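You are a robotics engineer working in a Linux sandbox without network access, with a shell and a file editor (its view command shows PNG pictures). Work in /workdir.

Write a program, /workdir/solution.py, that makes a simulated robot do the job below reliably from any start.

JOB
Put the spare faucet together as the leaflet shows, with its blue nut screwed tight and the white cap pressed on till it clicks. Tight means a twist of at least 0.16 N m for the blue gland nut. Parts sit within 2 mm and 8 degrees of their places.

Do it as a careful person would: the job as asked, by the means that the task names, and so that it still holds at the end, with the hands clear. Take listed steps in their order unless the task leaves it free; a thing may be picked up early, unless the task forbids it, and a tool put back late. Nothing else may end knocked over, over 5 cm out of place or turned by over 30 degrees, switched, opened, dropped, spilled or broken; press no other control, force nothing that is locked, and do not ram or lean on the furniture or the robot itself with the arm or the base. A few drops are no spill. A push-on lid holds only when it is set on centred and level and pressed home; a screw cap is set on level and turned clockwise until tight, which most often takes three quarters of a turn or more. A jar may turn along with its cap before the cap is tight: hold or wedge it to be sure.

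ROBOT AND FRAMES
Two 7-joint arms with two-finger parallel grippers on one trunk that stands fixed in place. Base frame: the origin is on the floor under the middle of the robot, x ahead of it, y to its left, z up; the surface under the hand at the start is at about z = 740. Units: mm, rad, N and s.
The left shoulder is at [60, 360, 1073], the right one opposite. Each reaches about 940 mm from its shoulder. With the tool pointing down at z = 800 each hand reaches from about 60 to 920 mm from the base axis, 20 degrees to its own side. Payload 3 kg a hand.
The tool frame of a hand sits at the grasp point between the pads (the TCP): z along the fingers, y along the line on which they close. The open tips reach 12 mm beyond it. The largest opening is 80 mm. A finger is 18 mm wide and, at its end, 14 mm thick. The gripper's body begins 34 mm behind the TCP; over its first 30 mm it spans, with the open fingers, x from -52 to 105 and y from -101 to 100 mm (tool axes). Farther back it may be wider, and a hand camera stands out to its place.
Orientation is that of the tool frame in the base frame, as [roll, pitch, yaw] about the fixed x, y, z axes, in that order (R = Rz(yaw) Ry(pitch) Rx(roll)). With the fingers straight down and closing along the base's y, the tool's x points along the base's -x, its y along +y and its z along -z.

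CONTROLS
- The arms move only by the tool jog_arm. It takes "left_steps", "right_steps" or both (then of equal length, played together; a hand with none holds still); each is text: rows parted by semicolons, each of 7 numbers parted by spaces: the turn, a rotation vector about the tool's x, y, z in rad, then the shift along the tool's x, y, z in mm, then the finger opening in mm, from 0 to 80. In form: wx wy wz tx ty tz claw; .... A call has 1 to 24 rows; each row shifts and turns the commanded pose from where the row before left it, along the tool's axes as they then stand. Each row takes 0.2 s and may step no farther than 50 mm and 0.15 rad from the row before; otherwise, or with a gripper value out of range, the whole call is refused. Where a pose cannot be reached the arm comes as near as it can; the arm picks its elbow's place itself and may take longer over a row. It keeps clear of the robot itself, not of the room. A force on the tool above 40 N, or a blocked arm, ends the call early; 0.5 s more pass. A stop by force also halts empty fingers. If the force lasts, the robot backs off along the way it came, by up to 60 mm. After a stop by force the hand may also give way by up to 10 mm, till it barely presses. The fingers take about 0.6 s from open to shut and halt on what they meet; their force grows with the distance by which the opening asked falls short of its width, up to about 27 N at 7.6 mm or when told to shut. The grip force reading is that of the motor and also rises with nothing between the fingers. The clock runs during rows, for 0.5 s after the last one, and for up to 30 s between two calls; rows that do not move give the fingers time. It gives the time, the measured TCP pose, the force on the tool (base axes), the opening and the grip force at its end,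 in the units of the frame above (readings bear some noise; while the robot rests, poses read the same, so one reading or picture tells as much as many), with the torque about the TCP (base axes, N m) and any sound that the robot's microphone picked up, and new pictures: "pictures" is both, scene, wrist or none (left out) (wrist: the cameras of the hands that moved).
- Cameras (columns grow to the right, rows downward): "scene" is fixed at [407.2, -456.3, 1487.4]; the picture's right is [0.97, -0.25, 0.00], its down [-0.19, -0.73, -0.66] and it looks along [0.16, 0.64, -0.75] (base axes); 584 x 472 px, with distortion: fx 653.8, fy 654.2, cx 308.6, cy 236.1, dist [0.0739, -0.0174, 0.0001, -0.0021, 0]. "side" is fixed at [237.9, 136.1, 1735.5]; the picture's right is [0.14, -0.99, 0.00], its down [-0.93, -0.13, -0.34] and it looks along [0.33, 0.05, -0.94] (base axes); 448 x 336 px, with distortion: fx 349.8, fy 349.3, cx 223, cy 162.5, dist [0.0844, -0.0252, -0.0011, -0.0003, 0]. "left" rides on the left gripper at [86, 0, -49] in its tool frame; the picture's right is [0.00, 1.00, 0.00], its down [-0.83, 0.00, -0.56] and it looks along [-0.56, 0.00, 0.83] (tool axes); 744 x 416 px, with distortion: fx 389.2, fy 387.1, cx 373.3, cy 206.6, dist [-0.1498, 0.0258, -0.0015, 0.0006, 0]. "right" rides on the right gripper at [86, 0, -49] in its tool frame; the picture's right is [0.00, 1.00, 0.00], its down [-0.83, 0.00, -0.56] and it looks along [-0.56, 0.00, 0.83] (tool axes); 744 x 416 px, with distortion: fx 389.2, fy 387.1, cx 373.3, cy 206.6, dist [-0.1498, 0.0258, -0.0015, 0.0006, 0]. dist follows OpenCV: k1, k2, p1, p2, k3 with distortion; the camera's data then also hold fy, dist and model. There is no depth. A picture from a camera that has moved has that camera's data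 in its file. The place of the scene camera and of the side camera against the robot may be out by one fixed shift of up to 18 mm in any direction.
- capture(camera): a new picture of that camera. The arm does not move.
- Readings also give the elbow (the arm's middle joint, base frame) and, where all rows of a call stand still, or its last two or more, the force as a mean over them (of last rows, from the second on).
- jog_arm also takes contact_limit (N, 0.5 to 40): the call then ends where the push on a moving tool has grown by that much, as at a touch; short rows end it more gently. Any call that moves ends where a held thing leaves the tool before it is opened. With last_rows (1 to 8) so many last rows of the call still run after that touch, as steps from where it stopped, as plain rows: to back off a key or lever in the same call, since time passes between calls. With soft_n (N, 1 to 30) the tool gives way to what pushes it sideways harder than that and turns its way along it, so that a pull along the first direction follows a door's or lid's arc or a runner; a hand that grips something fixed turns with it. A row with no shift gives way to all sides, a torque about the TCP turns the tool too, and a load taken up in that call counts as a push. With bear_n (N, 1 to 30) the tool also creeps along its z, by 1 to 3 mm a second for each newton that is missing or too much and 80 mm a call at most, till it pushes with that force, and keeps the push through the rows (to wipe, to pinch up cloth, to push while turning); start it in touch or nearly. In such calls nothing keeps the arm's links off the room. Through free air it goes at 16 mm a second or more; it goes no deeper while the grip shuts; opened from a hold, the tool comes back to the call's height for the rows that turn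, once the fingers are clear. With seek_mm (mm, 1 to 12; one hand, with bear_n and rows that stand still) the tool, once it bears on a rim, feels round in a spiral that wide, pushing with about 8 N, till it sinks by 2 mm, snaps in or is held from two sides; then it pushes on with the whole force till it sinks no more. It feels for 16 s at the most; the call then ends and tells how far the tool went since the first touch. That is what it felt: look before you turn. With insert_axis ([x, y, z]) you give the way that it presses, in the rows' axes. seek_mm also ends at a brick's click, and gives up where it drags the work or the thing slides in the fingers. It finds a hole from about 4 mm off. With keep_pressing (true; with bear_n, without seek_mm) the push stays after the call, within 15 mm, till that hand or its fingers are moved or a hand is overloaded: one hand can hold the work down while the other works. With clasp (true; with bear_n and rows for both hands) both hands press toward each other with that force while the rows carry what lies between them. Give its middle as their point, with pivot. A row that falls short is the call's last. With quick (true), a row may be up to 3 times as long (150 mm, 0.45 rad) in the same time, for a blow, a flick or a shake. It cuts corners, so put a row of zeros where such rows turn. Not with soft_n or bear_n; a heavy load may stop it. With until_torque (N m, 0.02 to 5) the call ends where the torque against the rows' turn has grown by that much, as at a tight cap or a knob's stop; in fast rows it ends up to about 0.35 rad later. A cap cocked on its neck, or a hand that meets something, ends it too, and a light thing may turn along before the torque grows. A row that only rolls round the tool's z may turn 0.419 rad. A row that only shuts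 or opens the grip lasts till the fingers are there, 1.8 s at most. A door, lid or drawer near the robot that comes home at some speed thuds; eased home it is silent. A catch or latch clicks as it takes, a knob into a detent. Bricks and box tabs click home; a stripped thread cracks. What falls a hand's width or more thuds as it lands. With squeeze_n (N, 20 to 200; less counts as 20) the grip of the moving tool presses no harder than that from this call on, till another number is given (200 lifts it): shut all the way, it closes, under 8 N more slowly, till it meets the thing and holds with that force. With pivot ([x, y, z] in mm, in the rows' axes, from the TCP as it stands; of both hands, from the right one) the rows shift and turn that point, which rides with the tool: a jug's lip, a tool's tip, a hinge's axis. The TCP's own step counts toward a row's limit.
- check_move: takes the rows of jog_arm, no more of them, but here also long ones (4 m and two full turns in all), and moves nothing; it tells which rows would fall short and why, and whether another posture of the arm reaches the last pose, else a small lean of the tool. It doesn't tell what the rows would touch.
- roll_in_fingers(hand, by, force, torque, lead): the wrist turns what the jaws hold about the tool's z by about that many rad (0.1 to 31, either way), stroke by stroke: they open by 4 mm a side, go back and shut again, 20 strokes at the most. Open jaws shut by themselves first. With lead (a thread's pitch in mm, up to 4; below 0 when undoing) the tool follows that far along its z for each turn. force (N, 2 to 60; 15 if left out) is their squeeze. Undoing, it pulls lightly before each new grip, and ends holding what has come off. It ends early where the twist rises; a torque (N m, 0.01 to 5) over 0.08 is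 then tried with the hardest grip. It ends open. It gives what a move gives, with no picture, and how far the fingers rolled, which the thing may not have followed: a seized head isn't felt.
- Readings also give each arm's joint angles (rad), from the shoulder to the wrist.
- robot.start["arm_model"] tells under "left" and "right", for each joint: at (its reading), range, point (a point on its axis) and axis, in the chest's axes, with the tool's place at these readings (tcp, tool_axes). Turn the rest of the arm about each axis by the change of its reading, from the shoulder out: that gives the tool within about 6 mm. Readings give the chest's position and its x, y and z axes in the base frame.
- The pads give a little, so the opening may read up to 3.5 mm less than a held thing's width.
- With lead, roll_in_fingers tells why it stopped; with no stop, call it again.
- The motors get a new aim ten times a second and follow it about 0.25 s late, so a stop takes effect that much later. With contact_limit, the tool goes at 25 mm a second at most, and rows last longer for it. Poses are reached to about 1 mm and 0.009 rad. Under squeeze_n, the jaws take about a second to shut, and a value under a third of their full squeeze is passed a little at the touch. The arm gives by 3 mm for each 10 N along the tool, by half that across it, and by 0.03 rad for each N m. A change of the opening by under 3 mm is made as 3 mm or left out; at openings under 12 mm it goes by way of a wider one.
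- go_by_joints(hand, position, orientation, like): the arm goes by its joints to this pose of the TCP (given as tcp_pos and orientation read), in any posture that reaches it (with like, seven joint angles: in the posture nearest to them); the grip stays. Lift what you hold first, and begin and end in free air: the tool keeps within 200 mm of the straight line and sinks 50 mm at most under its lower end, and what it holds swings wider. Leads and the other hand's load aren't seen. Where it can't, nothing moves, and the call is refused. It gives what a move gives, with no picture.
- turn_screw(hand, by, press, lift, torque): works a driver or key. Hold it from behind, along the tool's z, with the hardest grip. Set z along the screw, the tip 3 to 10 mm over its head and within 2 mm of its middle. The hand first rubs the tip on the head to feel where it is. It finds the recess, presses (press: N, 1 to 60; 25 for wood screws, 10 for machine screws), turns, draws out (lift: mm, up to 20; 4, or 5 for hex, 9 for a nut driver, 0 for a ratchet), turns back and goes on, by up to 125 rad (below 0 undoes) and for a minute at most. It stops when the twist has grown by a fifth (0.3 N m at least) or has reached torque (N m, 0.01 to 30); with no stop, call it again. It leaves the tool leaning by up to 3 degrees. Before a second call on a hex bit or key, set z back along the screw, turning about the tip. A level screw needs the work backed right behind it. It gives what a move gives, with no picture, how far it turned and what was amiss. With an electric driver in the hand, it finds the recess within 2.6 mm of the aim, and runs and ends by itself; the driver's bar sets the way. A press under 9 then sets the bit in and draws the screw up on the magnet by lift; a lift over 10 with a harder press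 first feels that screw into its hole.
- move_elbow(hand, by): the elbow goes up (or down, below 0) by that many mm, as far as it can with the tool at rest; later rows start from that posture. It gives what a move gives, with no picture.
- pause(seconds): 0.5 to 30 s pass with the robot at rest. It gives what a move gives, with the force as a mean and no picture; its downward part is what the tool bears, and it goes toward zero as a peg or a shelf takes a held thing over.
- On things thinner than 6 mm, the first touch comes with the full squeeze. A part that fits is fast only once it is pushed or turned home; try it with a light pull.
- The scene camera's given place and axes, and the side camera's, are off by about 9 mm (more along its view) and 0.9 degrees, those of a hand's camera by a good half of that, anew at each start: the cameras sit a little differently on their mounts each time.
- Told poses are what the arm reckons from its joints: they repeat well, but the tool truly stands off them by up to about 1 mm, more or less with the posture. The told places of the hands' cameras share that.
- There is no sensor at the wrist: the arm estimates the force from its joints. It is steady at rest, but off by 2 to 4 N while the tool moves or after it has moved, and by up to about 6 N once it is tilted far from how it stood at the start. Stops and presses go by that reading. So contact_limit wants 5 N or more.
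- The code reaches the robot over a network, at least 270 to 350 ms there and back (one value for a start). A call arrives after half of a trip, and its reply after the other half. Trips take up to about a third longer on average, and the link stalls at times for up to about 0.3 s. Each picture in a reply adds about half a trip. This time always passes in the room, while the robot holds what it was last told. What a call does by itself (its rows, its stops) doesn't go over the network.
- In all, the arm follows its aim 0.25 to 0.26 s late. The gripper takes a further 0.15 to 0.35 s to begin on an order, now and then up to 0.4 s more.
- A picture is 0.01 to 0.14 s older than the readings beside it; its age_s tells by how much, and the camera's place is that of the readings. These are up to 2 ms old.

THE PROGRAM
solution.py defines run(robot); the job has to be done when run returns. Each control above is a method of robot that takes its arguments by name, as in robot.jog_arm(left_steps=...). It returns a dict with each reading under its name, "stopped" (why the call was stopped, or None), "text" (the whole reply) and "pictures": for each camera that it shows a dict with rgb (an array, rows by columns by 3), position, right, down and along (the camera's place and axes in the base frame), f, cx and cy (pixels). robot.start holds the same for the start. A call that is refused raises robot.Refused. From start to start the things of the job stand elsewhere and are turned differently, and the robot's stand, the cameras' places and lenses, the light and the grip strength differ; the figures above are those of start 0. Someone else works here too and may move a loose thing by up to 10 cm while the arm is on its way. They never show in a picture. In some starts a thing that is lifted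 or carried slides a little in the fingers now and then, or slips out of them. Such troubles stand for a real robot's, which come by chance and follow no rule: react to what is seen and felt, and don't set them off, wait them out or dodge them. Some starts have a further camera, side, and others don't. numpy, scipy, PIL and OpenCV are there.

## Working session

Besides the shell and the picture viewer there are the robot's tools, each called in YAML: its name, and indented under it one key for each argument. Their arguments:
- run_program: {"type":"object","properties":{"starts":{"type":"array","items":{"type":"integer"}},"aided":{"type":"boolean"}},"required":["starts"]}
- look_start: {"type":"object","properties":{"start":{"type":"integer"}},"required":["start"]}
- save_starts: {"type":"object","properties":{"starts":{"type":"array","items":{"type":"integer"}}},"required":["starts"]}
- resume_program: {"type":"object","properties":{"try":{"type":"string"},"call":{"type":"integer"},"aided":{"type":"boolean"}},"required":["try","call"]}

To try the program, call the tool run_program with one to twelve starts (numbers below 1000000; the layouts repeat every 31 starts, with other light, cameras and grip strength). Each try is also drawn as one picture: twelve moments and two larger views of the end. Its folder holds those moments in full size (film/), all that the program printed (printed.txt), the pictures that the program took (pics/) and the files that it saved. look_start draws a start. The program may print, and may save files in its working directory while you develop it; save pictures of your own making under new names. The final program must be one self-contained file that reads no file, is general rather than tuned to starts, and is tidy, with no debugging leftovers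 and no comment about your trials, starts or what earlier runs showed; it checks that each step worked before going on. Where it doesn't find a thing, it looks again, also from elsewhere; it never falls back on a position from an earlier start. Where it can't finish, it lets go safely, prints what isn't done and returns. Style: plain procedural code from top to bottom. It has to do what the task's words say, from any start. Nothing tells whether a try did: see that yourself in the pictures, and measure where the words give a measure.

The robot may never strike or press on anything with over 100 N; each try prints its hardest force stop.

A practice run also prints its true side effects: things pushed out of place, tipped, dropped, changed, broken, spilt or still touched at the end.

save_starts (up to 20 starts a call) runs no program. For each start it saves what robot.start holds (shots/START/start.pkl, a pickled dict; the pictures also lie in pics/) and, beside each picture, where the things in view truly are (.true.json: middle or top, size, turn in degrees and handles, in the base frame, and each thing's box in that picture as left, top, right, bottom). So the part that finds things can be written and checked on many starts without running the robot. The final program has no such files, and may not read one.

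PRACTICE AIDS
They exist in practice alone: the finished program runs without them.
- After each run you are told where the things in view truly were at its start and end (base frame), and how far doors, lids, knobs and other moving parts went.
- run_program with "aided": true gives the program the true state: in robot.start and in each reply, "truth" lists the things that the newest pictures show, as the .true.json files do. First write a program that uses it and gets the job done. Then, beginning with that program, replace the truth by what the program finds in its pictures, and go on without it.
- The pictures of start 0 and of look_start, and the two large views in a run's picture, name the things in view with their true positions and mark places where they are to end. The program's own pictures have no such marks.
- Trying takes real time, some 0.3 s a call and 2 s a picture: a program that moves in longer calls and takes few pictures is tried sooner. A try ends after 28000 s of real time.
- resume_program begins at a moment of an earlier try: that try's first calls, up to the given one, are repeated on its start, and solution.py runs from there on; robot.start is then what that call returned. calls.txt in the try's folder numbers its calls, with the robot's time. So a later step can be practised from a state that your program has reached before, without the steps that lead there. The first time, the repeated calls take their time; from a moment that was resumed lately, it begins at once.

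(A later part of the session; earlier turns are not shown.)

View /workdir/runs/060_start5002/film.png

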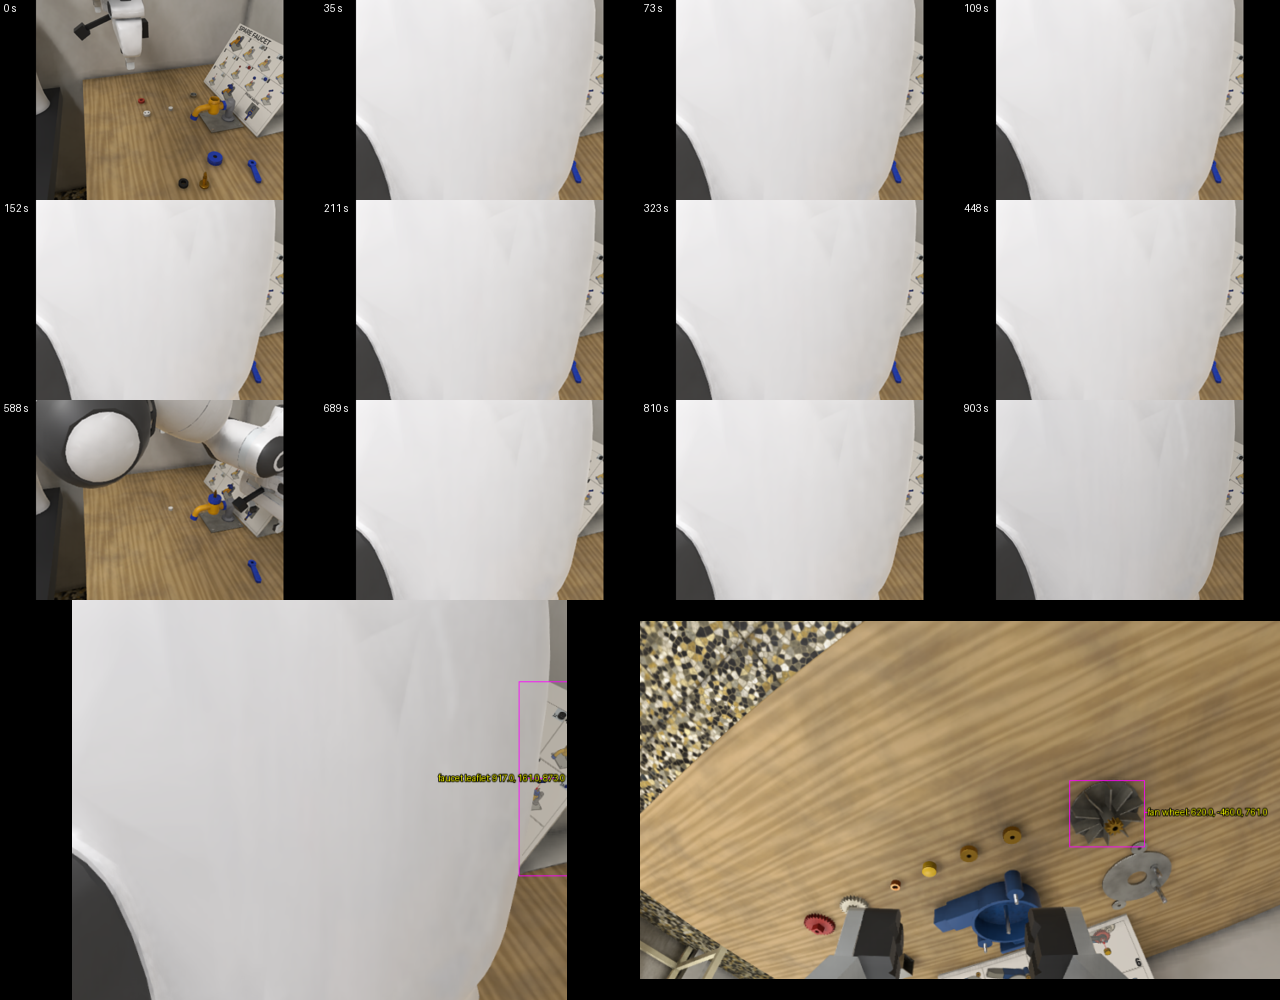

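```bash
cd /workdir; sed -n 1,480p solution.py
```

```text
"""Put the spare faucet together in the leaflet's order.

The left hand surveys the table, calibrates its camera on the faucet's bore and fits the parts
one by one. A part that it cannot take as it must go in is first moved to a free spot.
Lengths are in mm and angles in degrees, in the base frame unless said otherwise.
"""
import itertools

import cv2
import numpy as np
from scipy import ndimage
from scipy.optimize import least_squares
from scipy.spatial.distance import cdist
from scipy.spatial.transform import Rotation

TABLE = 740.0
RIM = TABLE + 105.0          # top of the faucet's bore
CARRY = RIM + 80.0           # height of the TCP on the way
TIP = 12.5                   # the fingertips reach this far beyond the TCP
WRIST = 207.0                # from the TCP back to the wrist
WRIST_OFFSET = 88.0          # from there sideways to the end of the forearm
ARM = 710.0                  # from the shoulder to the end of the forearm, not quite stretched
SHOULDER = {'left': np.array([60.0, 360.0, 1073.0]), 'right': np.array([60.0, -360.0, 1073.0])}
SIDE = {'left': 1, 'right': -1}           # the arms mirror each other
PARK = {'left': (600, 370, 1020), 'right': (360, -540, 1060)}
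CAMERA = np.array([86.0, 0.0, -49.0])     # in the tool frame
SIGHT = np.array([-0.563, 0.0, 0.827])
# Boxes round half of the hand in the tool frame: its body in three steps, a plug, the camera, its strut, the wrist.
HAND = [[(-20, 0, -55), (20, 101, -34)], [(-26, 0, -80), (26, 101, -55)], [(-34, 0, -160), (34, 101, -80)],
        [(-52, 0, -82), (0, 20, -42)], [(72, 0, -80), (106, 22, -45)], [(0, 0, -95), (90, 12, -68)],
        [(-58, 0, -330), (58, 58, -110)]]
# Balls (x, height, radius) that make up the faucet from its nozzle to its stand, and its plate; the bore is at x = 0.
FAUCET = [(-77, 38, 15), (-69, 55, 11.5), (-60, 67, 11.5), (-50, 72, 11.5), (-40, 74, 11.5), (-30, 75, 11.5),
          (0, 58, 23), (0, 76, 23), (0, 94, 23), (28, 80, 20), (55, 80, 20)]
PLATE = np.array([[-31, -60, 0], [100, 60, 5]])
STEEP = 20.0                 # a hand that leans more comes in aslant
SURVEYS = [((0, 0), 0), ((40, -70), 30), ((-50, 0), -35)]     # a shift and a turn for each round of looks
CELL, MAP_CORNER, MAP_SIZE = 5.0, np.array([330.0, -480.0]), (160, 240)

# In the leaflet's order. drums: (radius, from, to) over the part's foot; tone: log brightness,
# red and blue against the wood; tips: height of the fingertips over the foot in the grip;
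# width: the opening then; seat: height of the foot against the rim when fitted.
PARTS = {
    'strainer': dict(colour='grey', tone=(0.0, -0.17, 0.3), drums=[(14, 0, 12.2)], tips=6, width=26.5, seat=-51),
    'seat ring': dict(colour='grey', tone=(-0.9, -0.16, 0.33), drums=[(14, 0, 9.8)], tips=5.5, width=26.5, seat=-39),
    'disc': dict(colour='grey', tone=(0.55, -0.17, 0.31), drums=[(14, 0, 11)], tips=5.5, width=26.5, seat=-28),
    'spindle': dict(colour='brass', tone=(-0.6, 0.26, -1.1), tips=21, width=11, seat=-17,
                    drums=[(14, 0, 7), (6, 7, 33), (4.6, 33, 45), (2.8, 45, 53)]),
    'packing ring': dict(colour='red', tone=(-1.0, 0.8, 0.1), drums=[(14, 0, 10.2)], tips=5.5, width=26.5, seat=-9),
    'nut': dict(colour='blue', tone=(-0.65, -0.55, 1.27), drums=[(22.5, 0, 16.3)], tips=6, width=43.7, seat=-10),
    'lever': dict(colour='blue', tone=(-0.65, -0.55, 1.27), drums=[(11.5, 0, 11.5)], tips=2.5, width=22, seat=16),
    'cap': dict(colour='grey', tone=(0.55, -0.17, 0.31), drums=[(9, 0, 10), (7, 10, 11.5)], tips=4, width=17, seat=29),
}
HANDLE = ((0, 62, 68.5), (6.4, 8, 4), 7.0)     # of the lever: distances from the hub's middle, half widths there, height
# A strip (from, to) of the top face that tells which way up a part lies, and the roughness that parts the two ways.
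FACES = {'strainer': (2, 9.5, 0.07), 'nut': (9, 21, 0.025), 'lever': (36, 60, 0.014), 'cap': (-6, 6, 0.045)}
SPINDLE_TOP = 36.0           # over the rim
SQUARE = 7.0                 # the opening on the spindle's square

world = {}


class Trouble(Exception):
    """A step did not go as it should; it may be tried again."""


class Lost(Exception):
    """The job cannot be finished."""


# ---------------------------------------------------------------- moving

def spin(yaw):
    return Rotation.from_euler('z', yaw, degrees=True).as_matrix()


def frame(yaw, lean):
    """Tool axes with the fingers down; a positive lean points them away from the camera."""
    return spin(yaw) @ Rotation.from_euler('y', -lean, degrees=True).as_matrix() @ np.diag([-1.0, 1.0, -1.0])


def wrap(angle, period=360.0):
    return (angle + period / 2) % period - period / 2


def bearing(hand, p):
    x, y = np.asarray(p)[:2] - SHOULDER[hand][:2]
    return np.degrees(np.arctan2(y, x))


def distance(hand, p):
    return np.linalg.norm(np.asarray(p)[..., :2] - SHOULDER[hand][:2], axis=-1)


def wrist_at(p, yaw, lean):
    return np.asarray(p) - WRIST * frame(yaw, lean)[:, 2]


def in_reach(hand, p, yaw, lean):
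    """Whether the arm gets there without stretching fully or running a wrist joint to its end."""
    fingers = frame(yaw, lean)[:, 2]
    wrist = p - WRIST * fingers
    arm, az = wrist - SHOULDER[hand], bearing(hand, wrist)
    stretch = np.hypot(arm @ fingers, np.sqrt(arm @ arm - (arm @ fingers) ** 2) - WRIST_OFFSET)
    outward = np.degrees(np.arcsin(fingers @ spin(az)[:, 0]))
    return stretch <= ARM and distance(hand, wrist) > 290 + 7 * max(0, outward) and -190 <= SIDE[hand] * (yaw - az) <= 108


def drawn_in(hand, p, yaw, lean):
    """The nearest place, higher or closer to the shoulder, that is in reach and clear of what stands on the table."""
    points = obstacles()
    for back, up in sorted(itertools.product(range(0, 400, 5), range(0, 120, 20)), key=lambda way: way[0] + 0.4 * way[1]):
        nearer = p + spin(bearing(hand, p)) @ (-back, 0, up)
        if in_reach(hand, nearer, yaw, lean) and clearance(points, nearer, yaw, lean, 80) > 15:
            return nearer
    raise Trouble('a place to look from is out of reach')


def measured(hand):
    reply = world['reply']
    axes = Rotation.from_euler('xyz', reply[hand + '_orientation']).as_matrix()
    return np.array(reply[hand + '_tcp_pos'], float), axes


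def adopt_pose(hand):
    """Take the measured pose for the commanded one; the last joint tells how the wrist is wound."""
    p, axes = measured(hand)
    wound = bearing(hand, p) + SIDE[hand] * np.degrees(world['reply'][hand + '_joint angles'][6])
    yaw = wound + wrap(np.degrees(np.arctan2(-axes[0, 1], axes[1, 1])) - wound)
    world[hand].update(p=p, axes=axes, yaw=yaw, lean=np.degrees(np.arcsin(-axes[2, 0])))


def jog(hand, rows, **options):
    """Play the rows and return why they were stopped, or None."""
    for first in range(0, len(rows), 24):
        text = '; '.join(' '.join(f'{v:.5f}' for v in [*row, world[hand]['opening']]) for row in rows[first:first + 24])
        world['reply'] = world['robot'].jog_arm(**{hand + '_steps': text}, **options)
        world['heard'] += world['reply'].get('heard') or ''
        if world['reply']['stopped']:
            return world['reply']['stopped']
    return None


def move(hand, p, yaw=None, lean=None, step=45.0, **limit):
    """Move straight. With a limit of force or torque, the result says whether that ended the move."""
    arm = world[hand]
    start = np.array([*arm['p'], arm['yaw'], arm['lean']])
    goal = np.array([*p, arm['yaw'] if yaw is None else yaw, arm['lean'] if lean is None else lean], float)
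    way = goal - start
    count = max(np.linalg.norm(way[:3]) / step, np.linalg.norm(way[3:]) / 7.0, 0.5)
    count = int(np.ceil(count if limit else 1.5 * count))
    rows, here, axes = [], arm['p'], arm['axes']
    for t in np.arange(1, count + 1) / count:
        pose = start + way * (t if limit else t * t * (3 - 2 * t))
        turned = frame(*pose[3:])
        rows.append([*Rotation.from_matrix(axes.T @ turned).as_rotvec(), *(axes.T @ (pose[:3] - here))])
        here, axes = pose[:3], turned
    stopped = jog(hand, rows, **limit)
    if not stopped:
        arm.update(p=goal[:3], axes=axes, yaw=goal[3], lean=goal[4])
        if not limit and np.linalg.norm(measured(hand)[0] - goal[:3]) > 15:
            adopt_pose(hand)
            raise Trouble('the arm fell short of its aim')
        return False
    if 'contact_limit' in limit and 'as much as was asked' in stopped:
        along = np.clip((measured(hand)[0] - start[:3]) @ way[:3] / (way[:3] @ way[:3]), 0, 1)
        arm['p'] = start[:3] + along * way[:3]
        return True
    adopt_pose(hand)
    if 'until_torque' in limit and ('torque' in stopped or 'twist' in stopped):
        return True
    raise Trouble(stopped)


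def settle(hand):
    """Take out what error a move in free air has left."""
    arm = world[hand]
    p = arm['p']
    for _ in range(3):
        here, axes = measured(hand)
        twisted = Rotation.from_matrix(axes.T @ arm['axes']).magnitude() > 0.012
        if np.linalg.norm((here - p) * (1, 1, 0.6)) < 0.6 and not twisted:
            return
        arm.update(p=here, axes=axes if twisted else arm['axes'])
        move(hand, p)
    if np.linalg.norm(measured(hand)[0] - p) > 6:
        adopt_pose(hand)
        raise Trouble('the arm does not get there')


def move_exactly(hand, p, yaw=None, lean=None):
    move(hand, p, yaw, lean)
    settle(hand)


def lower(hand, p):
    """Go down where nothing should be in the way."""
    free = world['reply'][hand + '_contact_force'][2]
    met = move(hand, p, step=5, contact_limit=9) or measured(hand)[0][2] > p[2] + 2.5
    if not met:
        settle(hand)
    if met or world['reply'][hand + '_contact_force'][2] > free + 9:
        raise Trouble('the hand met something on its way down')


def set_fingers(hand, opening):
    world[hand]['opening'] = float(np.clip(opening, 0, 80))
    jog(hand, [[0] * 6] * 2)
    return world['reply'][hand + '_opening']


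def raise_elbow(hand):
    """The elbow drifts sideways as the hand moves, to where the forearm could meet a wall."""
    arm = world[hand]
    out = SIDE[hand] * (world['reply'][hand + '_elbow'] - SHOULDER[hand])
    aside = out @ spin(bearing(hand, wrist_at(arm['p'], arm['yaw'], arm['lean'])))[:, 1]
    if abs(aside) > 55 or (aside > 20 and out[1] > 30):
        world['reply'] = world['robot'].move_elbow(hand=hand, by=100)


def glide(hand, p, yaw, lean):
    """Move straight with the elbow kept up; in stages near the shoulder, where it drifts fast."""
    arm = world[hand]
    start, goal = np.array([*arm['p'], arm['yaw'], arm['lean']]), np.array([*p, yaw, lean])
    near = min(distance(hand, wrist_at(pose[:3], *pose[3:])) for pose in (start, goal)) < 530
    stages = 1 + near * int(np.linalg.norm((goal - start) * (0.5, 0.5, 1, 1, 2)) / 55)
    for pose in np.linspace(start, goal, stages + 1)[1:]:
        raise_elbow(hand)
        move(hand, pose[:3], *pose[3:])
    raise_elbow(hand)


def rise(hand):
    arm = world[hand]
    if arm['p'][2] < CARRY - 1:
        glide(hand, (*arm['p'][:2], CARRY), arm['yaw'], arm['lean'])


def travel(hand, p, yaw, lean):
    """Go up, across and down, turning on the robot's side of the table if the way is tight."""
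    if p is not PARK[hand]:
        park('right' if hand == 'left' else 'left')
    rise(hand)
    arm = world[hand]
    start = np.array([*arm['p'], arm['yaw'], arm['lean']])
    goal = np.array([p[0], p[1], max(p[2], CARRY), yaw, lean])
    poses = start + np.linspace(0, 1, 15)[:, None] * (goal - start)
    room = [clearance(world['fixed'], pose[:3], *pose[3:], arm['opening']) for pose in poses]
    if min(room) < min(room[0], room[-1], 25) - 3 or not all(in_reach(hand, pose[:3], *pose[3:]) for pose in poses[2:-2]):
        middle = np.r_[SHOULDER[hand][:2] + 560 * spin(bearing(hand, world.get('bore', p)))[:2, 0], CARRY + 20]
        glide(hand, middle, start[3], 0)
        glide(hand, middle, yaw, 0)
    glide(hand, goal[:3], yaw, lean)
    if p[2] < CARRY:
        glide(hand, p, yaw, lean)
    settle(hand)


def unwind(hand):
    """Go back to the first posture by the joints, as straight moves cannot bring a flipped wrist back."""
    start = world['robot'].start
    world['reply'] = world['robot'].go_by_joints(hand=hand, position=start[hand + '_tcp_pos'],
                                                 orientation=start[hand + '_orientation'], like=start[hand + '_joint angles'])
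    adopt_pose(hand)


def park(hand):
    if np.linalg.norm(world[hand]['p'] - PARK[hand]) > 10:
        travel(hand, PARK[hand], bearing(hand, PARK[hand]), 0)


# ---------------------------------------------------------------- pictures

def tones_of(soft, hand):
    """Log brightness, red and blue of each pixel against the wood, made good where the picture is overexposed."""
    red, green, blue = np.moveaxis(np.log(soft + 6), -1, 0)
    tones = np.dstack([green, red - green, blue - green])
    clipped = np.moveaxis(soft > 248, -1, 0)
    if 'wood' not in world[hand]:
        warm = (red - blue > 0.3) & (red - blue < 1.0)
        world[hand]['wood'] = np.r_[np.median(green[warm]), np.median(tones[warm & ~clipped[0], 1:], axis=0)]
    tones -= world[hand]['wood'].astype(np.float32)
    glare = clipped[1] & (tones[..., 0] + tones[..., 2] < 0.42)
    tones[glare, 2] = np.minimum(tones[glare, 2], 0)
    tones[clipped[0], 1] = np.maximum(tones[clipped[0], 1], -0.5 * tones[clipped[0], 2])
    tones[..., 0] += np.clip((soft[..., 2] - 235) / 20, 0, 1) * np.maximum(0, 0.5 - tones[..., 0])
    return tones


def shoot(hand):
    shot = world['robot'].capture(camera=hand)['pictures'][hand]
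    u, _, vt = np.linalg.svd(np.column_stack([shot['right'], shot['down'], shot['along']]))
    soft = cv2.GaussianBlur(shot['rgb'].astype(np.float32), (0, 0), 0.7)
    cam = dict(told=(np.array(shot['position'], float), u @ vt), soft=soft, tones=tones_of(soft, hand),
               matrix=np.array([[shot['f'], 0, shot['cx']], [0, shot['fy'], shot['cy']], [0, 0, 1]]),
               dist=np.array(shot['dist'], float), stance=[world[hand][key] for key in ('p', 'yaw', 'lean')])
    return mounted(cam, world[hand]['mount'])


def mounted(cam, mount):
    """The camera with its told place corrected by a shift and a turn on its mount."""
    position, axes = cam['told']
    return dict(cam, position=position + axes @ mount[:3], axes=axes @ Rotation.from_rotvec(mount[3:6]).as_matrix())


def project(cam, points):
    q = (np.asarray(points, float) - cam['position']) @ cam['axes']
    x, y = np.moveaxis(q[..., :2] / np.maximum(q[..., 2:], 1e-3), -1, 0)
    k1, k2, p1, p2, k3 = cam['dist']
    r2 = np.minimum(x * x + y * y, 4.0)
    k = 1 + r2 * (k1 + r2 * (k2 + r2 * k3))
    bent = np.stack([x * k + 2 * p1 * x * y + p2 * (r2 + 2 * x * x), y * k + p1 * (r2 + 2 * y * y) + 2 * p2 * x * y], -1)
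    return bent * cam['matrix'].diagonal()[:2] + cam['matrix'][:2, 2]


def on_level(cam, pixels, z):
    """Where the rays of these pixels meet the height z."""
    flat = cv2.undistortPointsIter(np.asarray(pixels, float).reshape(-1, 1, 2), cam['matrix'], cam['dist'],
                                   None, None, (3, 30, 1e-8)).reshape(-1, 2)
    rays = np.c_[flat, np.ones(len(flat))] @ cam['axes'].T
    return cam['position'] + rays * ((z - cam['position'][2]) / rays[:, 2:])


def sample(image, pixels):
    where = np.clip(pixels, -1e4, 1e4).astype(np.float32).reshape(len(pixels), -1, 2)
    values = cv2.remap(image.astype(np.float32, copy=False), where, None, cv2.INTER_LINEAR)
    return values.reshape(pixels.shape[:-1] + image.shape[2:])


def level_grid(corner, size, cell, z):
    x, y = np.meshgrid(*(corner[k] + cell * np.arange(size[k]) for k in (0, 1)), indexing='ij')
    return np.stack([x, y, np.full(x.shape, float(z))], -1)


def colour_masks(tones):
    red, blue = tones[..., 1], tones[..., 2]
    return {'grey': (blue - red > 0.25) & (blue - red <= 1.0), 'blue': blue - red > 1.0,
            'red': (red > 0.35) & (blue > -0.3), 'brass': (blue < -0.33) & (red > 0.03)}


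def not_wood(tones):
    return np.any(list(colour_masks(tones).values()), axis=0)


def eye(hand):
    """Where the hand's camera is in the tool frame."""
    return CAMERA + np.column_stack([(0, 1, 0), np.cross(SIGHT, (0, 1, 0)), SIGHT]) @ world[hand]['mount'][:3]


def view_pose(target, far, yaw, lean):
    """The pose from which the left camera has the target in the middle of its picture."""
    return np.asarray(target, float) - frame(yaw, lean) @ (eye('left') + far * SIGHT), yaw, lean


def arc(radius, z, middle, half, count=40):
    """Points of a level circle about the origin, and their outward directions."""
    angles = np.radians(middle + np.linspace(-half, half, count))
    out = np.c_[np.cos(angles), np.sin(angles), np.zeros(count)]
    return radius * out + (0, 0, z), out


def heading(cam, p):
    x, y = (p - cam['position'])[:2]
    return np.degrees(np.arctan2(y, x))


def long_axis(points):
    x, y = np.linalg.eigh(np.cov(points[:, :2].T))[1][:, 1]
    return np.degrees(np.arctan2(y, x))


def find_edges(cam, points, out, image, mix, span):
    """Search across a model's edge for the steepest rise of the mixed channels.

    Returns the pixels found, the directions of the search and a weight for each.
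    """
    pixels = project(cam, points)
    along = project(cam, points + 0.1 * np.cross((0, 0, 1), out)) - pixels
    along /= np.linalg.norm(along, axis=1, keepdims=True)
    across = along[:, ::-1] * (1, -1)
    across *= np.sign(np.sum(across * (project(cam, points + 0.1 * out) - pixels), axis=1, keepdims=True))
    steps = np.arange(-span - 2, span + 2.01, 0.5)
    line = pixels[:, None] + across[:, None] * steps[:, None]
    profile = sum(sample(image, line + k * along[:, None]) for k in (-1, 0, 1)) / 3
    profile = np.sum(profile * np.reshape(mix, (-1, 1, 3)), axis=2)
    slope = (profile[:, 3:] - profile[:, :-3]) / 1.5
    best, row = 1 + np.argmax(slope[:, 1:-1], axis=1), np.arange(len(points))
    before, peak, after = (slope[row, best + k] for k in (-1, 0, 1))
    offset = steps[best] + 0.75 + np.clip(0.25 * (before - after) / np.minimum(before - 2 * peak + after, -1e-6), -0.5, 0.5)
    inside = np.all((pixels > span + 3) & (pixels < np.array(image.shape[1::-1]) - span - 4), axis=1)
    good = inside & (peak >= np.maximum(before, after)) & (peak > 0.025)
    return pixels + across * offset[:, None], across, np.where(good, np.minimum(peak / 0.1, 1), 0)


def misfit(cam, points, edges):
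    pixels, across, weight = edges
    return weight * np.sum((project(cam, points) - pixels) * across, axis=1)


def fit_edges(cam, pose, outline, spans):
    """Fit a pose (x, y, z, yaw) at its height to a picture. outline(cam, pose) gives the edges to go by."""
    pose = np.array(pose, float)
    for span in spans:
        points, out, image, mix = outline(cam, pose)
        edges = find_edges(cam, placed(points, pose), out @ spin(pose[3]).T, image, mix, span)
        free = [0, 1, 3] if np.abs(points[:, :2]).max() > 30 else [0, 1]
        change = np.eye(4)[free]
        fit = least_squares(lambda d: np.r_[misfit(cam, placed(points, pose + d @ change), edges), 0.05 * d],
                            np.zeros(len(free)), loss='cauchy', f_scale=0.5)
        pose += fit.x @ change
    close = np.abs(misfit(cam, placed(points, pose), edges)) < edges[2]
    return dict(pose=pose, cam=cam, points=points @ spin(pose[3]).T, edges=edges, quality=np.mean(close * edges[2]))


def placed(points, pose):
    return points @ spin(pose[3]).T + pose[:3]


def solve_mount(sights):
    """The camera's mount, and the place of the one thing that all these fits show."""
    last = sights[-1]['pose']

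    def errors(x):
        seen = [misfit(mounted(s['cam'], x), s['points'] + (*x[6:], last[2]), s['edges']) for s in sights]
        return np.concatenate(seen + [x[:3] / (3.2, 3.2, 7.5), x[3:6] / 0.0053])

    x = least_squares(errors, np.r_[np.zeros(6), last[:2]], loss='soft_l1', f_scale=0.5,
                      x_scale=[1, 1, 1, 0.01, 0.01, 0.01, 1, 1]).x
    return x[:6], np.r_[x[6:], last[2:]], np.mean(np.abs(errors(x)))


def calibrate(hand, pose, find):
    """Look at one thing from several sides, which gives both its pose and the camera's mount.

    find(cam, pose) fits the thing to a picture. Returns its pose and the pictures.
    """
    ahead, sights = bearing(hand, pose) / 2, []
    for offset, turn in [((0, 0, 170), 0), ((0, 0, 110), 0), ((-20, -50, 80), 0), ((0, 0, 70), -75), ((0, 0, 70), 75),
                         ((0, 50, 60), 0), ((0, 0, 45), 0)]:
        travel(hand, drawn_in(hand, pose[:3] + offset, ahead + turn, 0), ahead + turn, 0)
        sight = find(shoot(hand), pose)
        if sight['quality'] > 0.35:
            sights.append(sight)
            mount, pose, error = solve_mount(sights)
            world[hand]['mount'] = mount
    if len(sights) < 5 or error > 1.0:
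        world[hand]['mount'] = np.zeros(6)
        raise Trouble(f'the looks of the {hand} camera do not agree')
    world[hand]['calibrated'] = True
    return pose, [mounted(sight['cam'], mount) for sight in sights]


# ---------------------------------------------------------------- the faucet

def on_axis(height):
    """The point on the bore's axis that high over the rim."""
    return world['bore'] + (0, 0, height)


def ring_kernel(inner, outer):
    radius = np.hypot(*np.mgrid[-22:23, -22:23])
    ring = np.clip(radius - inner + 0.5, 0, 1) * np.clip(outer - radius + 0.5, 0, 1)
    return (ring / ring.sum()).astype(np.float32)


def spot_bore(cam):
    """The likeliest place of an orange ring with a dark inside at the rim's height, and its score."""
    grid = level_grid((520, -120), (400, 480), 1.0, RIM)
    tones = sample(cam['tones'], project(cam, grid))
    orange = colour_masks(tones)['brass'].astype(np.float32)
    slope = np.array(np.gradient(cv2.GaussianBlur(tones[..., 0], (0, 0), 0.7)))
    slope /= np.hypot(*slope) + 0.04
    out = np.mgrid[-22:23, -22:23] / (np.hypot(*np.mgrid[-22:23, -22:23]) + 1e-6)
    edge = sum(cv2.filter2D(slope[k], -1, (ring_kernel(14.8, 16.6) * out[k]).astype(np.float32)) for k in (0, 1))
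    score = edge * cv2.filter2D(orange, -1, ring_kernel(13, 17.5)) ** 2
    best = np.unravel_index(score.argmax(), score.shape)
    return score[best], grid[best]


def rim_outline(cam, pose):
```

```bash
cd /workdir; sed -n 480,960p solution.py
```

```text
def rim_outline(cam, pose):
    """The rim's far outer edge, by its colour, and its near inner edge, by its brightness."""
    away = heading(cam, pose[:3])
    (far, far_out), (near, near_out) = arc(17.05, 0, away, 75), arc(15.5, 0, away + 180, 75)
    mix = np.repeat([[-0.01, 0, 0.01], [0.01, 0.007, 0]], 40, axis=0)
    return np.vstack([far, near]), np.vstack([far_out, near_out]), cam['soft'], mix


def slide_outline(cam, pose, outline, span):
    """The pose within span of this one at which the outline lies on the most edges."""
    points, out, image, mix = outline(cam, pose)
    points, out = placed(points, pose), out @ spin(pose[3]).T
    count = int(4 * span) + 1
    shifts = level_grid((-span, -span), (count, count), 0.5, 0).reshape(-1, 1, 3)
    outer, inner = (sample(image, project(cam, points + shifts + side * out)) for side in (0.6, -0.6))
    score = np.tanh(np.sum((outer - inner) * mix, axis=2) / 0.1).mean(axis=1)
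    return pose + np.r_[shifts[score.argmax(), 0], 0]


def measure_bore(cam, pose):
    return fit_edges(cam, slide_outline(cam, pose, rim_outline, 14), rim_outline, (4, 2.5, 2))


def direction_of(cams, colour, radius, height):
    """The direction and the width of the widest thing that sticks out from the bore's axis in this colour."""
    points = arc(radius, height, 0, 179.5, 360)[0] + world['bore']
    there = np.mean([colour_masks(sample(cam['tones'], project(cam, points)))[colour] for cam in cams], axis=0) > 0.8
    runs = ndimage.label(ndimage.binary_closing(np.tile(there, 3), iterations=2))[0]
    widest = np.flatnonzero(runs == 1 + np.argmax(np.bincount(runs, minlength=2)[1:]))
    return wrap(np.sum(widest - 179.5) / max(len(widest), 1)), np.radians(len(widest)) * radius


def on_faucet(points):
    return placed(np.asarray(points), (*world['bore'][:2], TABLE, world['spout'] + 180))


def near_plate(p, margin):
    q = (p[:2] - world['bore'][:2]) @ spin(world['spout'] + 180)[:2, :2]
    return np.all((q > PLATE[0, :2] - margin) & (q < PLATE[1, :2] + margin))


def faucet_pieces(margin=0.0):
    ball = np.vstack([arc(np.cos(up), np.sin(up), 0, 171, 20)[0] for up in np.radians([-65, -30, 0, 30, 65])])
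    return [on_faucet(ball * (radius + margin) + (x, 0, z)) for x, z, radius in FAUCET]


def faucet_points():
    plate = level_grid(PLATE[0], (27, 25), 5.0, PLATE[1, 2]).reshape(-1, 3)
    return np.vstack(faucet_pieces() + [on_faucet(plate)])


def under_faucet():
    """Points round the space under the faucet, from where nothing can go straight up."""
    return on_faucet(np.vstack([arc(radius, z, 0, 171, 20)[0] + (x, 0, 0)
                                for x, top, radius in FAUCET for z in np.arange(5, top, 9)]))


def map_obstacles(cams):
    """Points on all that stands on the table besides the loose parts.

    What hides the wood is taken to rise away from the robot as steeply as the leaflet's stand.
    """
    grid = level_grid(MAP_CORNER, MAP_SIZE, CELL, TABLE)
    bare, hidden = np.zeros((2, *MAP_SIZE), bool)
    for cam in cams:
        pixels = project(cam, grid)
        seen = sample(~fingers_in(cam), pixels) > 0.9
        covered = sample(not_wood(cam['tones']), pixels) > 0.5
        bare |= seen & ~covered
        hidden |= seen & covered
    x, y, _ = np.moveaxis((grid - world['bore']) @ spin(world['spout'] + 180), -1, 0)
    hidden &= ~bare & ~((x > -110) & (x < 120) & (np.abs(y) < 62))
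    for name, part in world['parts'].items():
        for point in part_points(name, part)[::7]:
            hidden &= np.hypot(*np.moveaxis(grid[..., :2] - point[:2], -1, 0)) > 15
    hidden = ndimage.binary_opening(ndimage.binary_closing(hidden, iterations=2), iterations=2)
    depth = np.zeros(MAP_SIZE)
    for row in range(1, MAP_SIZE[0]):
        depth[row] = (depth[row - 1] + CELL) * hidden[row]
    height = np.where(hidden, np.clip(1.75 * depth, 25, 330), 0)
    height[:, np.sum(hidden, axis=0) * CELL > 400] = 330
    lowest = ndimage.minimum_filter(height, 3)
    points = [grid[(height >= z) & (lowest < z)] + (0, 0, z) for z in np.arange(5, 331, 10)]
    world['fixed'] = np.vstack(points + [faucet_points()])
    world['bare'] = bare


def fingers_in(cam):
    """Where the picture shows the hand's own open fingers."""
    rows, columns = np.mgrid[:cam['tones'].shape[0], :cam['tones'].shape[1]]
    side = np.abs(columns - cam['matrix'][0, 2])
    return (rows > 0.72 * len(rows) + np.maximum(0, side - 250) * 0.5) & (side > 105)


# ---------------------------------------------------------------- the loose parts

def handle_edge(side, z, first, last):
    x = np.linspace(first, last, 20)
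    return np.c_[x, side * np.interp(x, *HANDLE[:2]), np.full(20, z)]


def part_pieces(name, tipped):
    """The part as convex pieces, each given by points on its edges. Tipped by 90, its top points along x."""
    pieces = [np.vstack([arc(radius, z, 0, 180, 37)[0] for z in ends]) for radius, *ends in PARTS[name]['drums']]
    if name == 'lever':
        pieces.append(np.vstack([handle_edge(side, z, 0, HANDLE[0][-1]) for side in (-1, 1) for z in (0, HANDLE[2])]))
    if tipped == 90:
        middle, angle = (26, 103.5) if name == 'spindle' else (pieces[0][:, 2].mean(), 90)
        pieces = [Rotation.from_euler('y', angle, degrees=True).apply(piece - (0, 0, middle)) for piece in pieces]
        lowest = np.vstack(pieces)[:, 2].min()
        pieces = [piece - (0, 0, lowest) for piece in pieces]
    return pieces


def part_points(name, part):
    return placed(np.vstack(part_pieces(name, part['tipped'])), part['pose'])


def silhouette(cam, pieces, corner, shape):
    mask = np.zeros(shape, np.uint8)
    for piece in pieces:
        piece = piece[(piece - cam['position']) @ cam['axes'][:, 2] > 5]
        if not len(piece):
            continue
        hull = cv2.convexHull((project(cam, piece) - corner).astype(np.float32))
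        cv2.fillConvexPoly(mask, np.round(hull * 16).astype(np.int32), 1, shift=4)
    return mask > 0


def match_blob(cam, name, tipped, blob, corner, hidden):
    """Put the part where what would be seen of it covers the blob best; the score is their overlap."""
    pixels = np.argwhere(blob)[:, ::-1] + corner
    middle = pixels.mean(axis=0)
    pieces, yaws = part_pieces(name, tipped), [0.0]
    if name == 'strainer':                # its polished sides mirror the wood
        pieces = [pieces[0][pieces[0][:, 2] > 21] if tipped == 90 else pieces[0] * (1, 1, 0.3) + (0, 0, 8.4)]
    if name == 'seat ring':               # the wood outshines its edge
        blob = ndimage.binary_dilation(blob, np.ones((3, 3)))
    if tipped == 90:
        yaws = range(0, 360 if name == 'spindle' else 180, 4) if name == world['fallen'] else world['parts'][name]['pose'][3:]
    elif name == 'lever':
        yaws = long_axis(on_level(cam, pixels[::3], TABLE + 6)) + np.array([0, 180])
    place = on_level(cam, middle, TABLE + 10)[0]
    pose, matches = np.r_[place[:2], TABLE + PLATE[1, 2] * near_plate(place, 0), 0], []
    for yaw in yaws:
        pose = np.r_[pose[:3], yaw]
        for _ in range(2 if tipped == 90 and matches else 4):
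            whole = silhouette(cam, [placed(piece, pose) for piece in pieces], corner, blob.shape)
            mask = whole & ~hidden
            if not mask.any():
                break
            ends = on_level(cam, [middle, np.argwhere(mask)[:, ::-1].mean(axis=0) + corner], TABLE + 8)
            pose[:2] += (ends[0] - ends[1])[:2]
        score = np.sum(mask & blob) / (np.sum(mask | blob) + 0.3 * np.sum(whole & hidden))
        matches.append(dict(name=name, score=score, pose=pose, tipped=tipped))
    return max(matches, key=lambda match: match['score'])


def candidates(colour, place):
    """The loose parts that a blob at this place may be, each with the way it is tipped."""
    for name in world['todo']:
        known = world['parts'].get(name, dict(pose=place, tipped=0))
        if PARTS[name]['colour'] == colour and np.linalg.norm(known['pose'][:2] - place[:2]) < 130:
            for tipped in (0, 90) if name == world['fallen'] and name != 'lever' else [known['tipped']]:
                yield name, tipped


def changes(cam, first):
    """Where the picture differs from an earlier one that was taken from the same pose."""
    pixels = np.indices(cam['tones'].shape[1::-1]).T
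    before = sample(first['tones'], project(first, on_level(cam, pixels, TABLE + 5)).reshape(pixels.shape))
    before += np.median(cam['tones'] - before, axis=(0, 1))
    low, high = (extreme(before, np.ones((3, 3))) for extreme in (cv2.erode, cv2.dilate))
    return (np.maximum(low - cam['tones'], cam['tones'] - high).max(axis=2) > 0.1) & ~fingers_in(cam)


def spot_parts(cam, first=None):
    """The best match for each blob that has wood around it or, failing that, is new against the first picture."""
    found, other = [], not_wood(cam['tones'])
    faucet, plate = (silhouette(cam, pieces, (0, 0), other.shape) for pieces in
                     (faucet_pieces(4), [on_faucet(list(itertools.product(*(PLATE + [[-3], [3]]).T)))]))
    new, masks = changes(cam, first) if first else True, colour_masks(cam['tones'])
    masks['grey'] &= ~ndimage.binary_dilation(ndimage.binary_opening(masks['blue'], iterations=2), iterations=4)
    for colour, mask in masks.items():
        hidden = faucet | plate if colour == 'grey' and not first else faucet
        mask = ndimage.binary_fill_holes(ndimage.binary_closing(mask & new & ~hidden, iterations=2))
        mask = ndimage.binary_opening(mask & ~hidden)
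        labels, _ = ndimage.label(mask)
        for label, box in enumerate(ndimage.find_objects(labels), 1):
            if any(s.start < 4 or s.stop > size - 4 for s, size in zip(box, mask.shape)):
                continue
            box = tuple(slice(max(0, s.start - 40), s.stop + 40) for s in box)
            blob, corner = labels[box] == label, np.array([box[1].start, box[0].start])
            middle = np.argwhere(blob)[:, ::-1].mean(axis=0) + corner
            place = on_level(cam, middle, TABLE + 8)[0]
            scale = ((place - cam['position']) @ cam['axes'][:, 2]) / cam['matrix'][0, 0]
            area = blob.sum() * scale ** 2
            around = ndimage.binary_dilation(blob, iterations=7) & ~ndimage.binary_dilation(blob, iterations=3)
            wood = around & ~other[box]
            apart = wood.sum() > 0.6 * np.sum(around & ~faucet[box] & ~plate[box])
            if not (150 < area < 3500 and (apart or first) and np.linalg.norm(place - world['bore']) < 480):
                continue
            matches = [match_blob(cam, name, tipped, blob, corner, hidden[box]) for name, tipped in candidates(colour, place)
                       if name == world['fallen'] or not first]
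            light = cam['tones'][box][..., 0]
            for match in matches if colour == 'grey' and not first else []:
                odd = np.percentile(light[blob], 75) - np.percentile(light[wood], 75) - PARTS[match['name']]['tone'][0]
                match['score'] -= 2 * max(0, abs(odd) - (0.45 if match['tipped'] else 0.25))
            for match in matches if colour != 'brass' and np.any(around & faucet[box]) else []:
                match['score'] -= 0.2 * (match['tipped'] == 90)       # half hidden, it only seems to lie on its side
            found += sorted(matches, key=lambda match: match['score'])[-1:]
    return found


def top_outline(name):
    """The edges of the part that stand out against the table: the far side of its top, and the handle."""
    def outline(cam, pose):
        radius, _, top = PARTS[name]['drums'][0]
        away = heading(cam, pose[:3]) - pose[3]
        points, out = arc(radius, top, away, 75)
        if name == 'spindle':
            keep = np.abs(np.linspace(-75, 75, len(points))) > 32
            points, out = points[keep], out[keep]
        if name == 'lever':
            near, near_out = arc(radius, 0.5, away + 180, 70)
            points, out = np.vstack([points, near]), np.vstack([out, near_out])
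            points, out = points[out[:, 0] < 0.3], out[out[:, 0] < 0.3]
            aside = (cam['position'] - pose[:3]) @ spin(pose[3])[:, 1]
            for side in (-1, 1):
                points = np.vstack([points, handle_edge(side, 0.5 if side * aside > 7 else HANDLE[2], 22, 56)])
                out = np.vstack([out, [(0, side, 0)] * 20])
        tone = np.array(PARTS[name]['tone'])
        mix = tone * (0.15, 1, 1)
        return points, out, cam['tones'], -mix / (mix @ tone)
    return outline


def disc_windows(cam, foot, percent):
    """The direction in which a disc's two windows lie; they make up the darkest percent of its middle."""
    grid = level_grid((-11, -11), (89, 89), 0.25, 11)
    grid = grid[np.hypot(grid[..., 0], grid[..., 1]) < 11]
    light = sample(cam['tones'], project(cam, grid + foot))[:, 0]
    return long_axis(grid[light <= np.percentile(light, percent)])


def measure_part(cam, name, guesses):
    """The exact pose of a part that stands close to the camera, near one of these poses."""
    outline = top_outline(name)
    sights = [fit_edges(cam, slide_outline(cam, pose, outline, 5), outline, (4, 2.5, 2)) for pose in guesses]
    sight = max(sights, key=lambda sight: sight['quality'])
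    if name == 'disc':
        sight['pose'][3] = disc_windows(cam, sight['pose'][:3], 17)
    return sight


def upside_down(cam, name, pose):
    """Upside down, the lever is smooth where its ribs should be, and the others show holes or a hollow."""
    first, last, limit = FACES[name]
    top, yaw = (HANDLE[2], pose[3]) if name == 'lever' else (PARTS[name]['drums'][0][2], heading(cam, pose[:3]))
    strip = placed(level_grid((first, -3), (int(4 * (last - first)) + 1, 25), 0.25, top), np.r_[pose[:3], yaw])
    light = ndimage.gaussian_filter1d(sample(np.log(cam['soft'].sum(axis=2) + 18), project(cam, strip)), 6, axis=1)
    rough = np.std(light - ndimage.gaussian_filter1d(light, 6, axis=0)) > limit
    return rough != (name == 'lever')


def same_place(one, other):
    return np.linalg.norm(one['pose'][:2] - other['pose'][:2]) < 18


def note_parts(cams):
    """Keep the best sighting of each loose part, with one part to a place, and return these by name."""
    best = {}
    for match in sorted((match for cam in cams for match in spot_parts(cam)), key=lambda match: -match['score']):
        if match['score'] > 0.6 and not any(same_place(match, other) for other in best.values()):
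            best.setdefault(match['name'], match)
    for name, part in best.items():
        if part['tipped'] == 90 and name != 'spindle':        # its outline is the same from both ends
            before = world['parts'].get(name, part)['pose'][3]
            part['pose'][3] = before + wrap(part['pose'][3] - before, 180)
        world['parts'][name] = part
    return best


def survey(shift, turn):
    """Pictures of the whole work area from the left hand."""
    cams, world['left']['opening'] = [], 80
    for x, y, lean in [(740, 20, -4), (760, 330, -10), (520, 330, -18), (520, -60, -16)]:
        target = (x + shift[0], y + shift[1], TABLE)
        p, yaw, lean = view_pose(target, 400, 0.7 * bearing('left', target) + turn, lean)
        travel('left', drawn_in('left', p, yaw, lean), yaw, lean)
        cams.append(shoot('left'))
    return cams


# ---------------------------------------------------------------- choosing a grip

def clearance(points, p, yaw, lean, opening):
    """How near the hand in this pose comes to any of the points, up to 60."""
    half = opening / 2
    finger = [[(-9, half, -8), (9, half + 15, TIP)], [(-11, half, -34), (11, half + 28, -8)]]
    x, y, z = (frame(yaw, lean).T @ (points - p).T).astype(np.float32)
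    low, high = np.float32(finger + HAND).transpose(1, 2, 0)[..., None]
    gaps = (np.maximum(np.maximum(low[k] - q, q - high[k]), 0) for k, q in enumerate((x, np.abs(y), z)))
    return float(np.sqrt(sum(gap * gap for gap in gaps).min(initial=60 ** 2)))


def obstacles(but=None, near=None):
    others = [part_points(name, part)[::3] for name, part in world['parts'].items() if name != but]
    points = np.vstack([world['fixed']] + others)
    return points if near is None else points[np.linalg.norm(points[:, :2] - near[:2], axis=1) < 300]


def hidden_share(name, p, yaw, lean):
    """How much of the part's rim the faucet hides from the camera of a hand in this pose."""
    radius, _, top = PARTS[name]['drums'][0]
    camera = p + frame(yaw, lean) @ CAMERA
    rim = arc(radius, top, 0, 165, 12)[0] + world['parts'][name]['pose'][:3] - camera
    others = world['faucet'] - camera
    along = others @ rim.T / np.sum(rim ** 2, axis=1)
    aside = np.sum(others ** 2, axis=1)[:, None] - along ** 2 * np.sum(rim ** 2, axis=1)
    return np.mean(np.any((aside < 4 ** 2) & (along < 1), axis=0))


def over_tips(lean):
    """The height of the TCP over the lowest corner of the fingertips."""
    return TIP * np.cos(np.radians(lean)) + 8.5 * np.sin(np.radians(abs(lean)))


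def fitting_yaw(name, turned):
    """The hand's yaw over the faucet when it holds the part turned by so much against itself."""
    middle = bearing('left', world['bore']) if world['lean'] else 0
    if name == 'disc':                    # its windows lie across the spout
        return middle + wrap(world['spout'] + 90 - turned - middle, 180)
    if name == 'lever':
        return wrap(world['spout'] - turned)
    return wrap(world['spout'], 90) if name == 'spindle' else 0.0


def possible_grips(name):
    """Ways to hold the part, whatever the room: the place of the fingertips against it, the hand's
    yaw and lean, the lean to set it down with, the width held and a price for being awkward."""
    yaw, tipped = world['parts'][name]['pose'][3], world['parts'][name]['tipped']
    width, tips, radius = PARTS[name]['width'], PARTS[name]['tips'], PARTS[name]['drums'][0][0]
    leans = {world['lean'], 0, 9, 16, 24, 31, -12, -24, -34, -42, -49}
    turns, lowest = range(0, 360, 10), tips if name == 'spindle' else 2
    if tipped == 90:
        turns = (yaw, yaw + 180)
        tips = lowest = 2 if name == 'spindle' else max(2, radius - 9)
    if tipped and name == 'lever':        # stood on the end of its handle, it topples the right way up
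        yield (0, 0, lowest), yaw, 32, -80, width, -100
    elif tipped:                          # rocking the hand turns the part by a quarter
        for turn in turns[:1] if tipped == 90 and name in ('spindle', *FACES) else turns:
            yield (0, 0, lowest), turn, -48, 32, width, -100
    if tipped == 90:                      # gripped askew, it turns itself in line
        turns = [yaw + turn for turn in range(0, 360, 20) if name != 'spindle' or abs(wrap(turn, 180)) <= 20]
    if name == 'lever':                   # by its handle, or by its hub; far askew, a finger pushes the handle round
        for lean, end in itertools.product(leans, (0, 180)):
            yield 40 * spin(yaw)[:, 0] + (0, 0, 1.5), yaw + end, lean, lean, 14, 20 + abs(lean)
            for turn in (0, 8, -8, 18, -18):
                yield (0, 0, tips), yaw + end + turn, lean, lean, width, abs(lean) + 0.3 * abs(turn)
            for turn in (28, -28, 38, -38, 48, -48):
                yield spin(yaw + turn) @ (-4, 0, tips), yaw + end + turn, lean, lean, width + 1.5, abs(lean) + abs(turn)
    else:
        for lean, turn in itertools.product(leans, turns):
            steep = abs(lean) > STEEP
            for back in (0, 8 if name == 'spindle' else 5)[:1 + (steep and tipped != 90)]:
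                place = (0, 0, lowest if steep else tips) - back * np.sign(lean) * spin(turn)[:, 0]
                awkward = abs(lean + 30) + 3 * abs(wrap(turn - yaw, 180)) if tipped == 90 else abs(lean) + 2 * back
                yield place, turn, lean, lean, width, awkward


def over_grip(grip, height):
    """The place that high over the grip on the hand's way in, which slants with a steep lean."""
    back = 0.85 * height * np.tan(np.radians(grip['lean'])) * (abs(grip['lean']) > STEEP)
    return grip['p'] + spin(grip['yaw']) @ (-back, 0, height)


def reachable_grips(name):
    """The grips that a hand can reach, with their prices. A direct one takes the part straight on to the faucet."""
    part, grips = world['parts'][name], list(possible_grips(name))
    if part.get('rough'):
        grips = [grip for grip in grips if grip[2] == grip[3]]
    if near_plate(part['pose'], 40) and part['pose'][2] == TABLE:          # shallow grips clear the plate
        grips += [((*tips[:2], PLATE[1, 2] + 2.6), *rest, price + 150) for tips, *rest, price in grips if tips[2] < 7]
    for (tips, yaw, lean, release, width, price), hand in itertools.product(grips, SHOULDER):
        p = part['pose'][:3] + tips + (0, 0, over_tips(lean))
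        middle = bearing(hand, p) - 40 * SIDE[hand]
        yaw = middle + wrap(yaw - middle)
        grip = dict(hand=hand, p=p, yaw=yaw, lean=lean, release=release, width=width)
        if not (in_reach(hand, p, yaw, lean) and in_reach(hand, over_grip(grip, 55), yaw, lean)):
            continue
        final = fitting_yaw(name, wrap(part['pose'][3] - yaw))
        usual = np.allclose(tips, (0, 0, PARTS[name]['tips'])) and not (part['tipped'] or part.get('rough'))
        grip['direct'] = (hand == 'left' and lean == world['lean'] and usual and not near_plate(part['pose'], 10)
                          and abs(final) <= 70 and in_reach(hand, on_axis(40), final, lean))
        price += 0.15 * abs(final) if grip['direct'] else 100 + 15 * (hand == 'right')
        price += 0.1 * abs(yaw - bearing(hand, p))
        price += 60 * sum(same_grip(grip, failed, 25) for failed in world['failed'])
        price -= 60 * same_grip(grip, dict(world[hand], hand=hand), 3)
        for gap, dearer in [(17, 0), (10, 25)]:
            yield dict(grip, price=price + dearer, opening=width + gap)


def room_for(grip, points):
    """The least clearance on the hand's way in and as it shuts. Where that way begins, nothing may be over the hand."""
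    room = 60
    for height, fingers in [(0, 'opening'), (55, 'opening'), (0, 'width'), (18, 'opening'), (36, 'opening')]:
        if room > 0:
            among = np.vstack([points, world['under']]) if height == 55 else points
            room = min(room, clearance(among, over_grip(grip, height), grip['yaw'], grip['lean'], grip[fingers]))
    return room


def choose_grip(name):
    """The cheapest grip, with a price also on being short of room or of sight; None if there is none."""
    points, best = obstacles(name, world['parts'][name]['pose']), None
    for grip in sorted(reachable_grips(name), key=lambda grip: grip['price']):
        if best and grip['price'] >= best['price']:
            break
        room = room_for(grip, points)
        if room > 2.5 - same_grip(grip, dict(world[grip['hand']], hand=grip['hand']), 3):
            grip['price'] += 3 * max(0, 20 - room) + 20 * max(0, 8 - room)
            grip['price'] += 250 * hidden_share(name, over_grip(grip, 40), grip['yaw'], grip['lean'])
            if not best or grip['price'] < best['price']:
                best = grip
    return best


def same_grip(one, other, angle):
    return (one['hand'] == other['hand'] and np.linalg.norm(one['p'][:2] - other['p'][:2]) < 8
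            and abs(one['yaw'] - other['yaw']) < angle and abs(one['lean'] - other['lean']) < angle / 2)


def way_out(name, grip):
    """The shortest shift over the table after which the hand can take the part back along its way in."""
    points, own = obstacles(name, grip['p']), part_points(name, world['parts'][name])[::3]
    tall = points[points[:, 2] > TABLE + 22]
    tall -= np.clip(tall[:, 2:] - own[:, 2].max(), 0, 55) * (over_grip(grip, 1) - grip['p'])      # as the part passes
    for far, direction in itertools.product(range(0, 100, 6), range(0, 360, 30)):
        shift = spin(direction) @ (far, 0, min(far, 3))
        if (cdist(tall[:, :2], (own + shift)[:, :2]).min(initial=99) > 5
                and room_for(dict(grip, p=grip['p'] + shift, opening=grip['width']), points) > 1.4
                and all(clearance(points, grip['p'] + share * shift, grip['yaw'], grip['lean'], grip['width']) > 1.4
                        for share in (0.33, 0.67))):
            return shift
    raise Trouble('it is hemmed in')


# ---------------------------------------------------------------- taking and setting down

def search(name):
    """Look for the part all over the table, from other places each time.

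    Lying on or against something of its colour, it shows only as a change, which gives a rough place.
    """
    world['fallen'] = name
    for shift, turn in SURVEYS:
        if name in note_parts(survey(shift, turn)):
            return
    matches = []
    for first in world['first']:
        travel('left', *first['stance'])
        matches += spot_parts(shoot('left'), first)
    matches = [match for match in matches
               if match['score'] > 0.45 and not any(same_place(match, part) for part in world['parts'].values())]
    if not matches:
        raise Lost(f'the {name} is nowhere to be seen')
    world['parts'][name] = dict(max(matches, key=lambda match: match['score']), rough=True)


def look_closely(cam, name):
    """Spot and measure the part in a picture. A fit counts for less where the part was not also spotted."""
    before, spotted = world['parts'][name], note_parts([cam])
    seen = name in spotted
    if world['parts'][name]['tipped'] == 90 or not seen and any(same_place(before, other) for other in spotted.values()):
        return dict(quality=float(seen))
    sight = measure_part(cam, name, [world['parts'][name]['pose'], before['pose']][:1 + seen])
    sight['quality'] -= 0.15 * (not seen)
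    if sight['quality'] > 0.35:
        world['parts'][name]['pose'] = sight['pose']
    return sight
```

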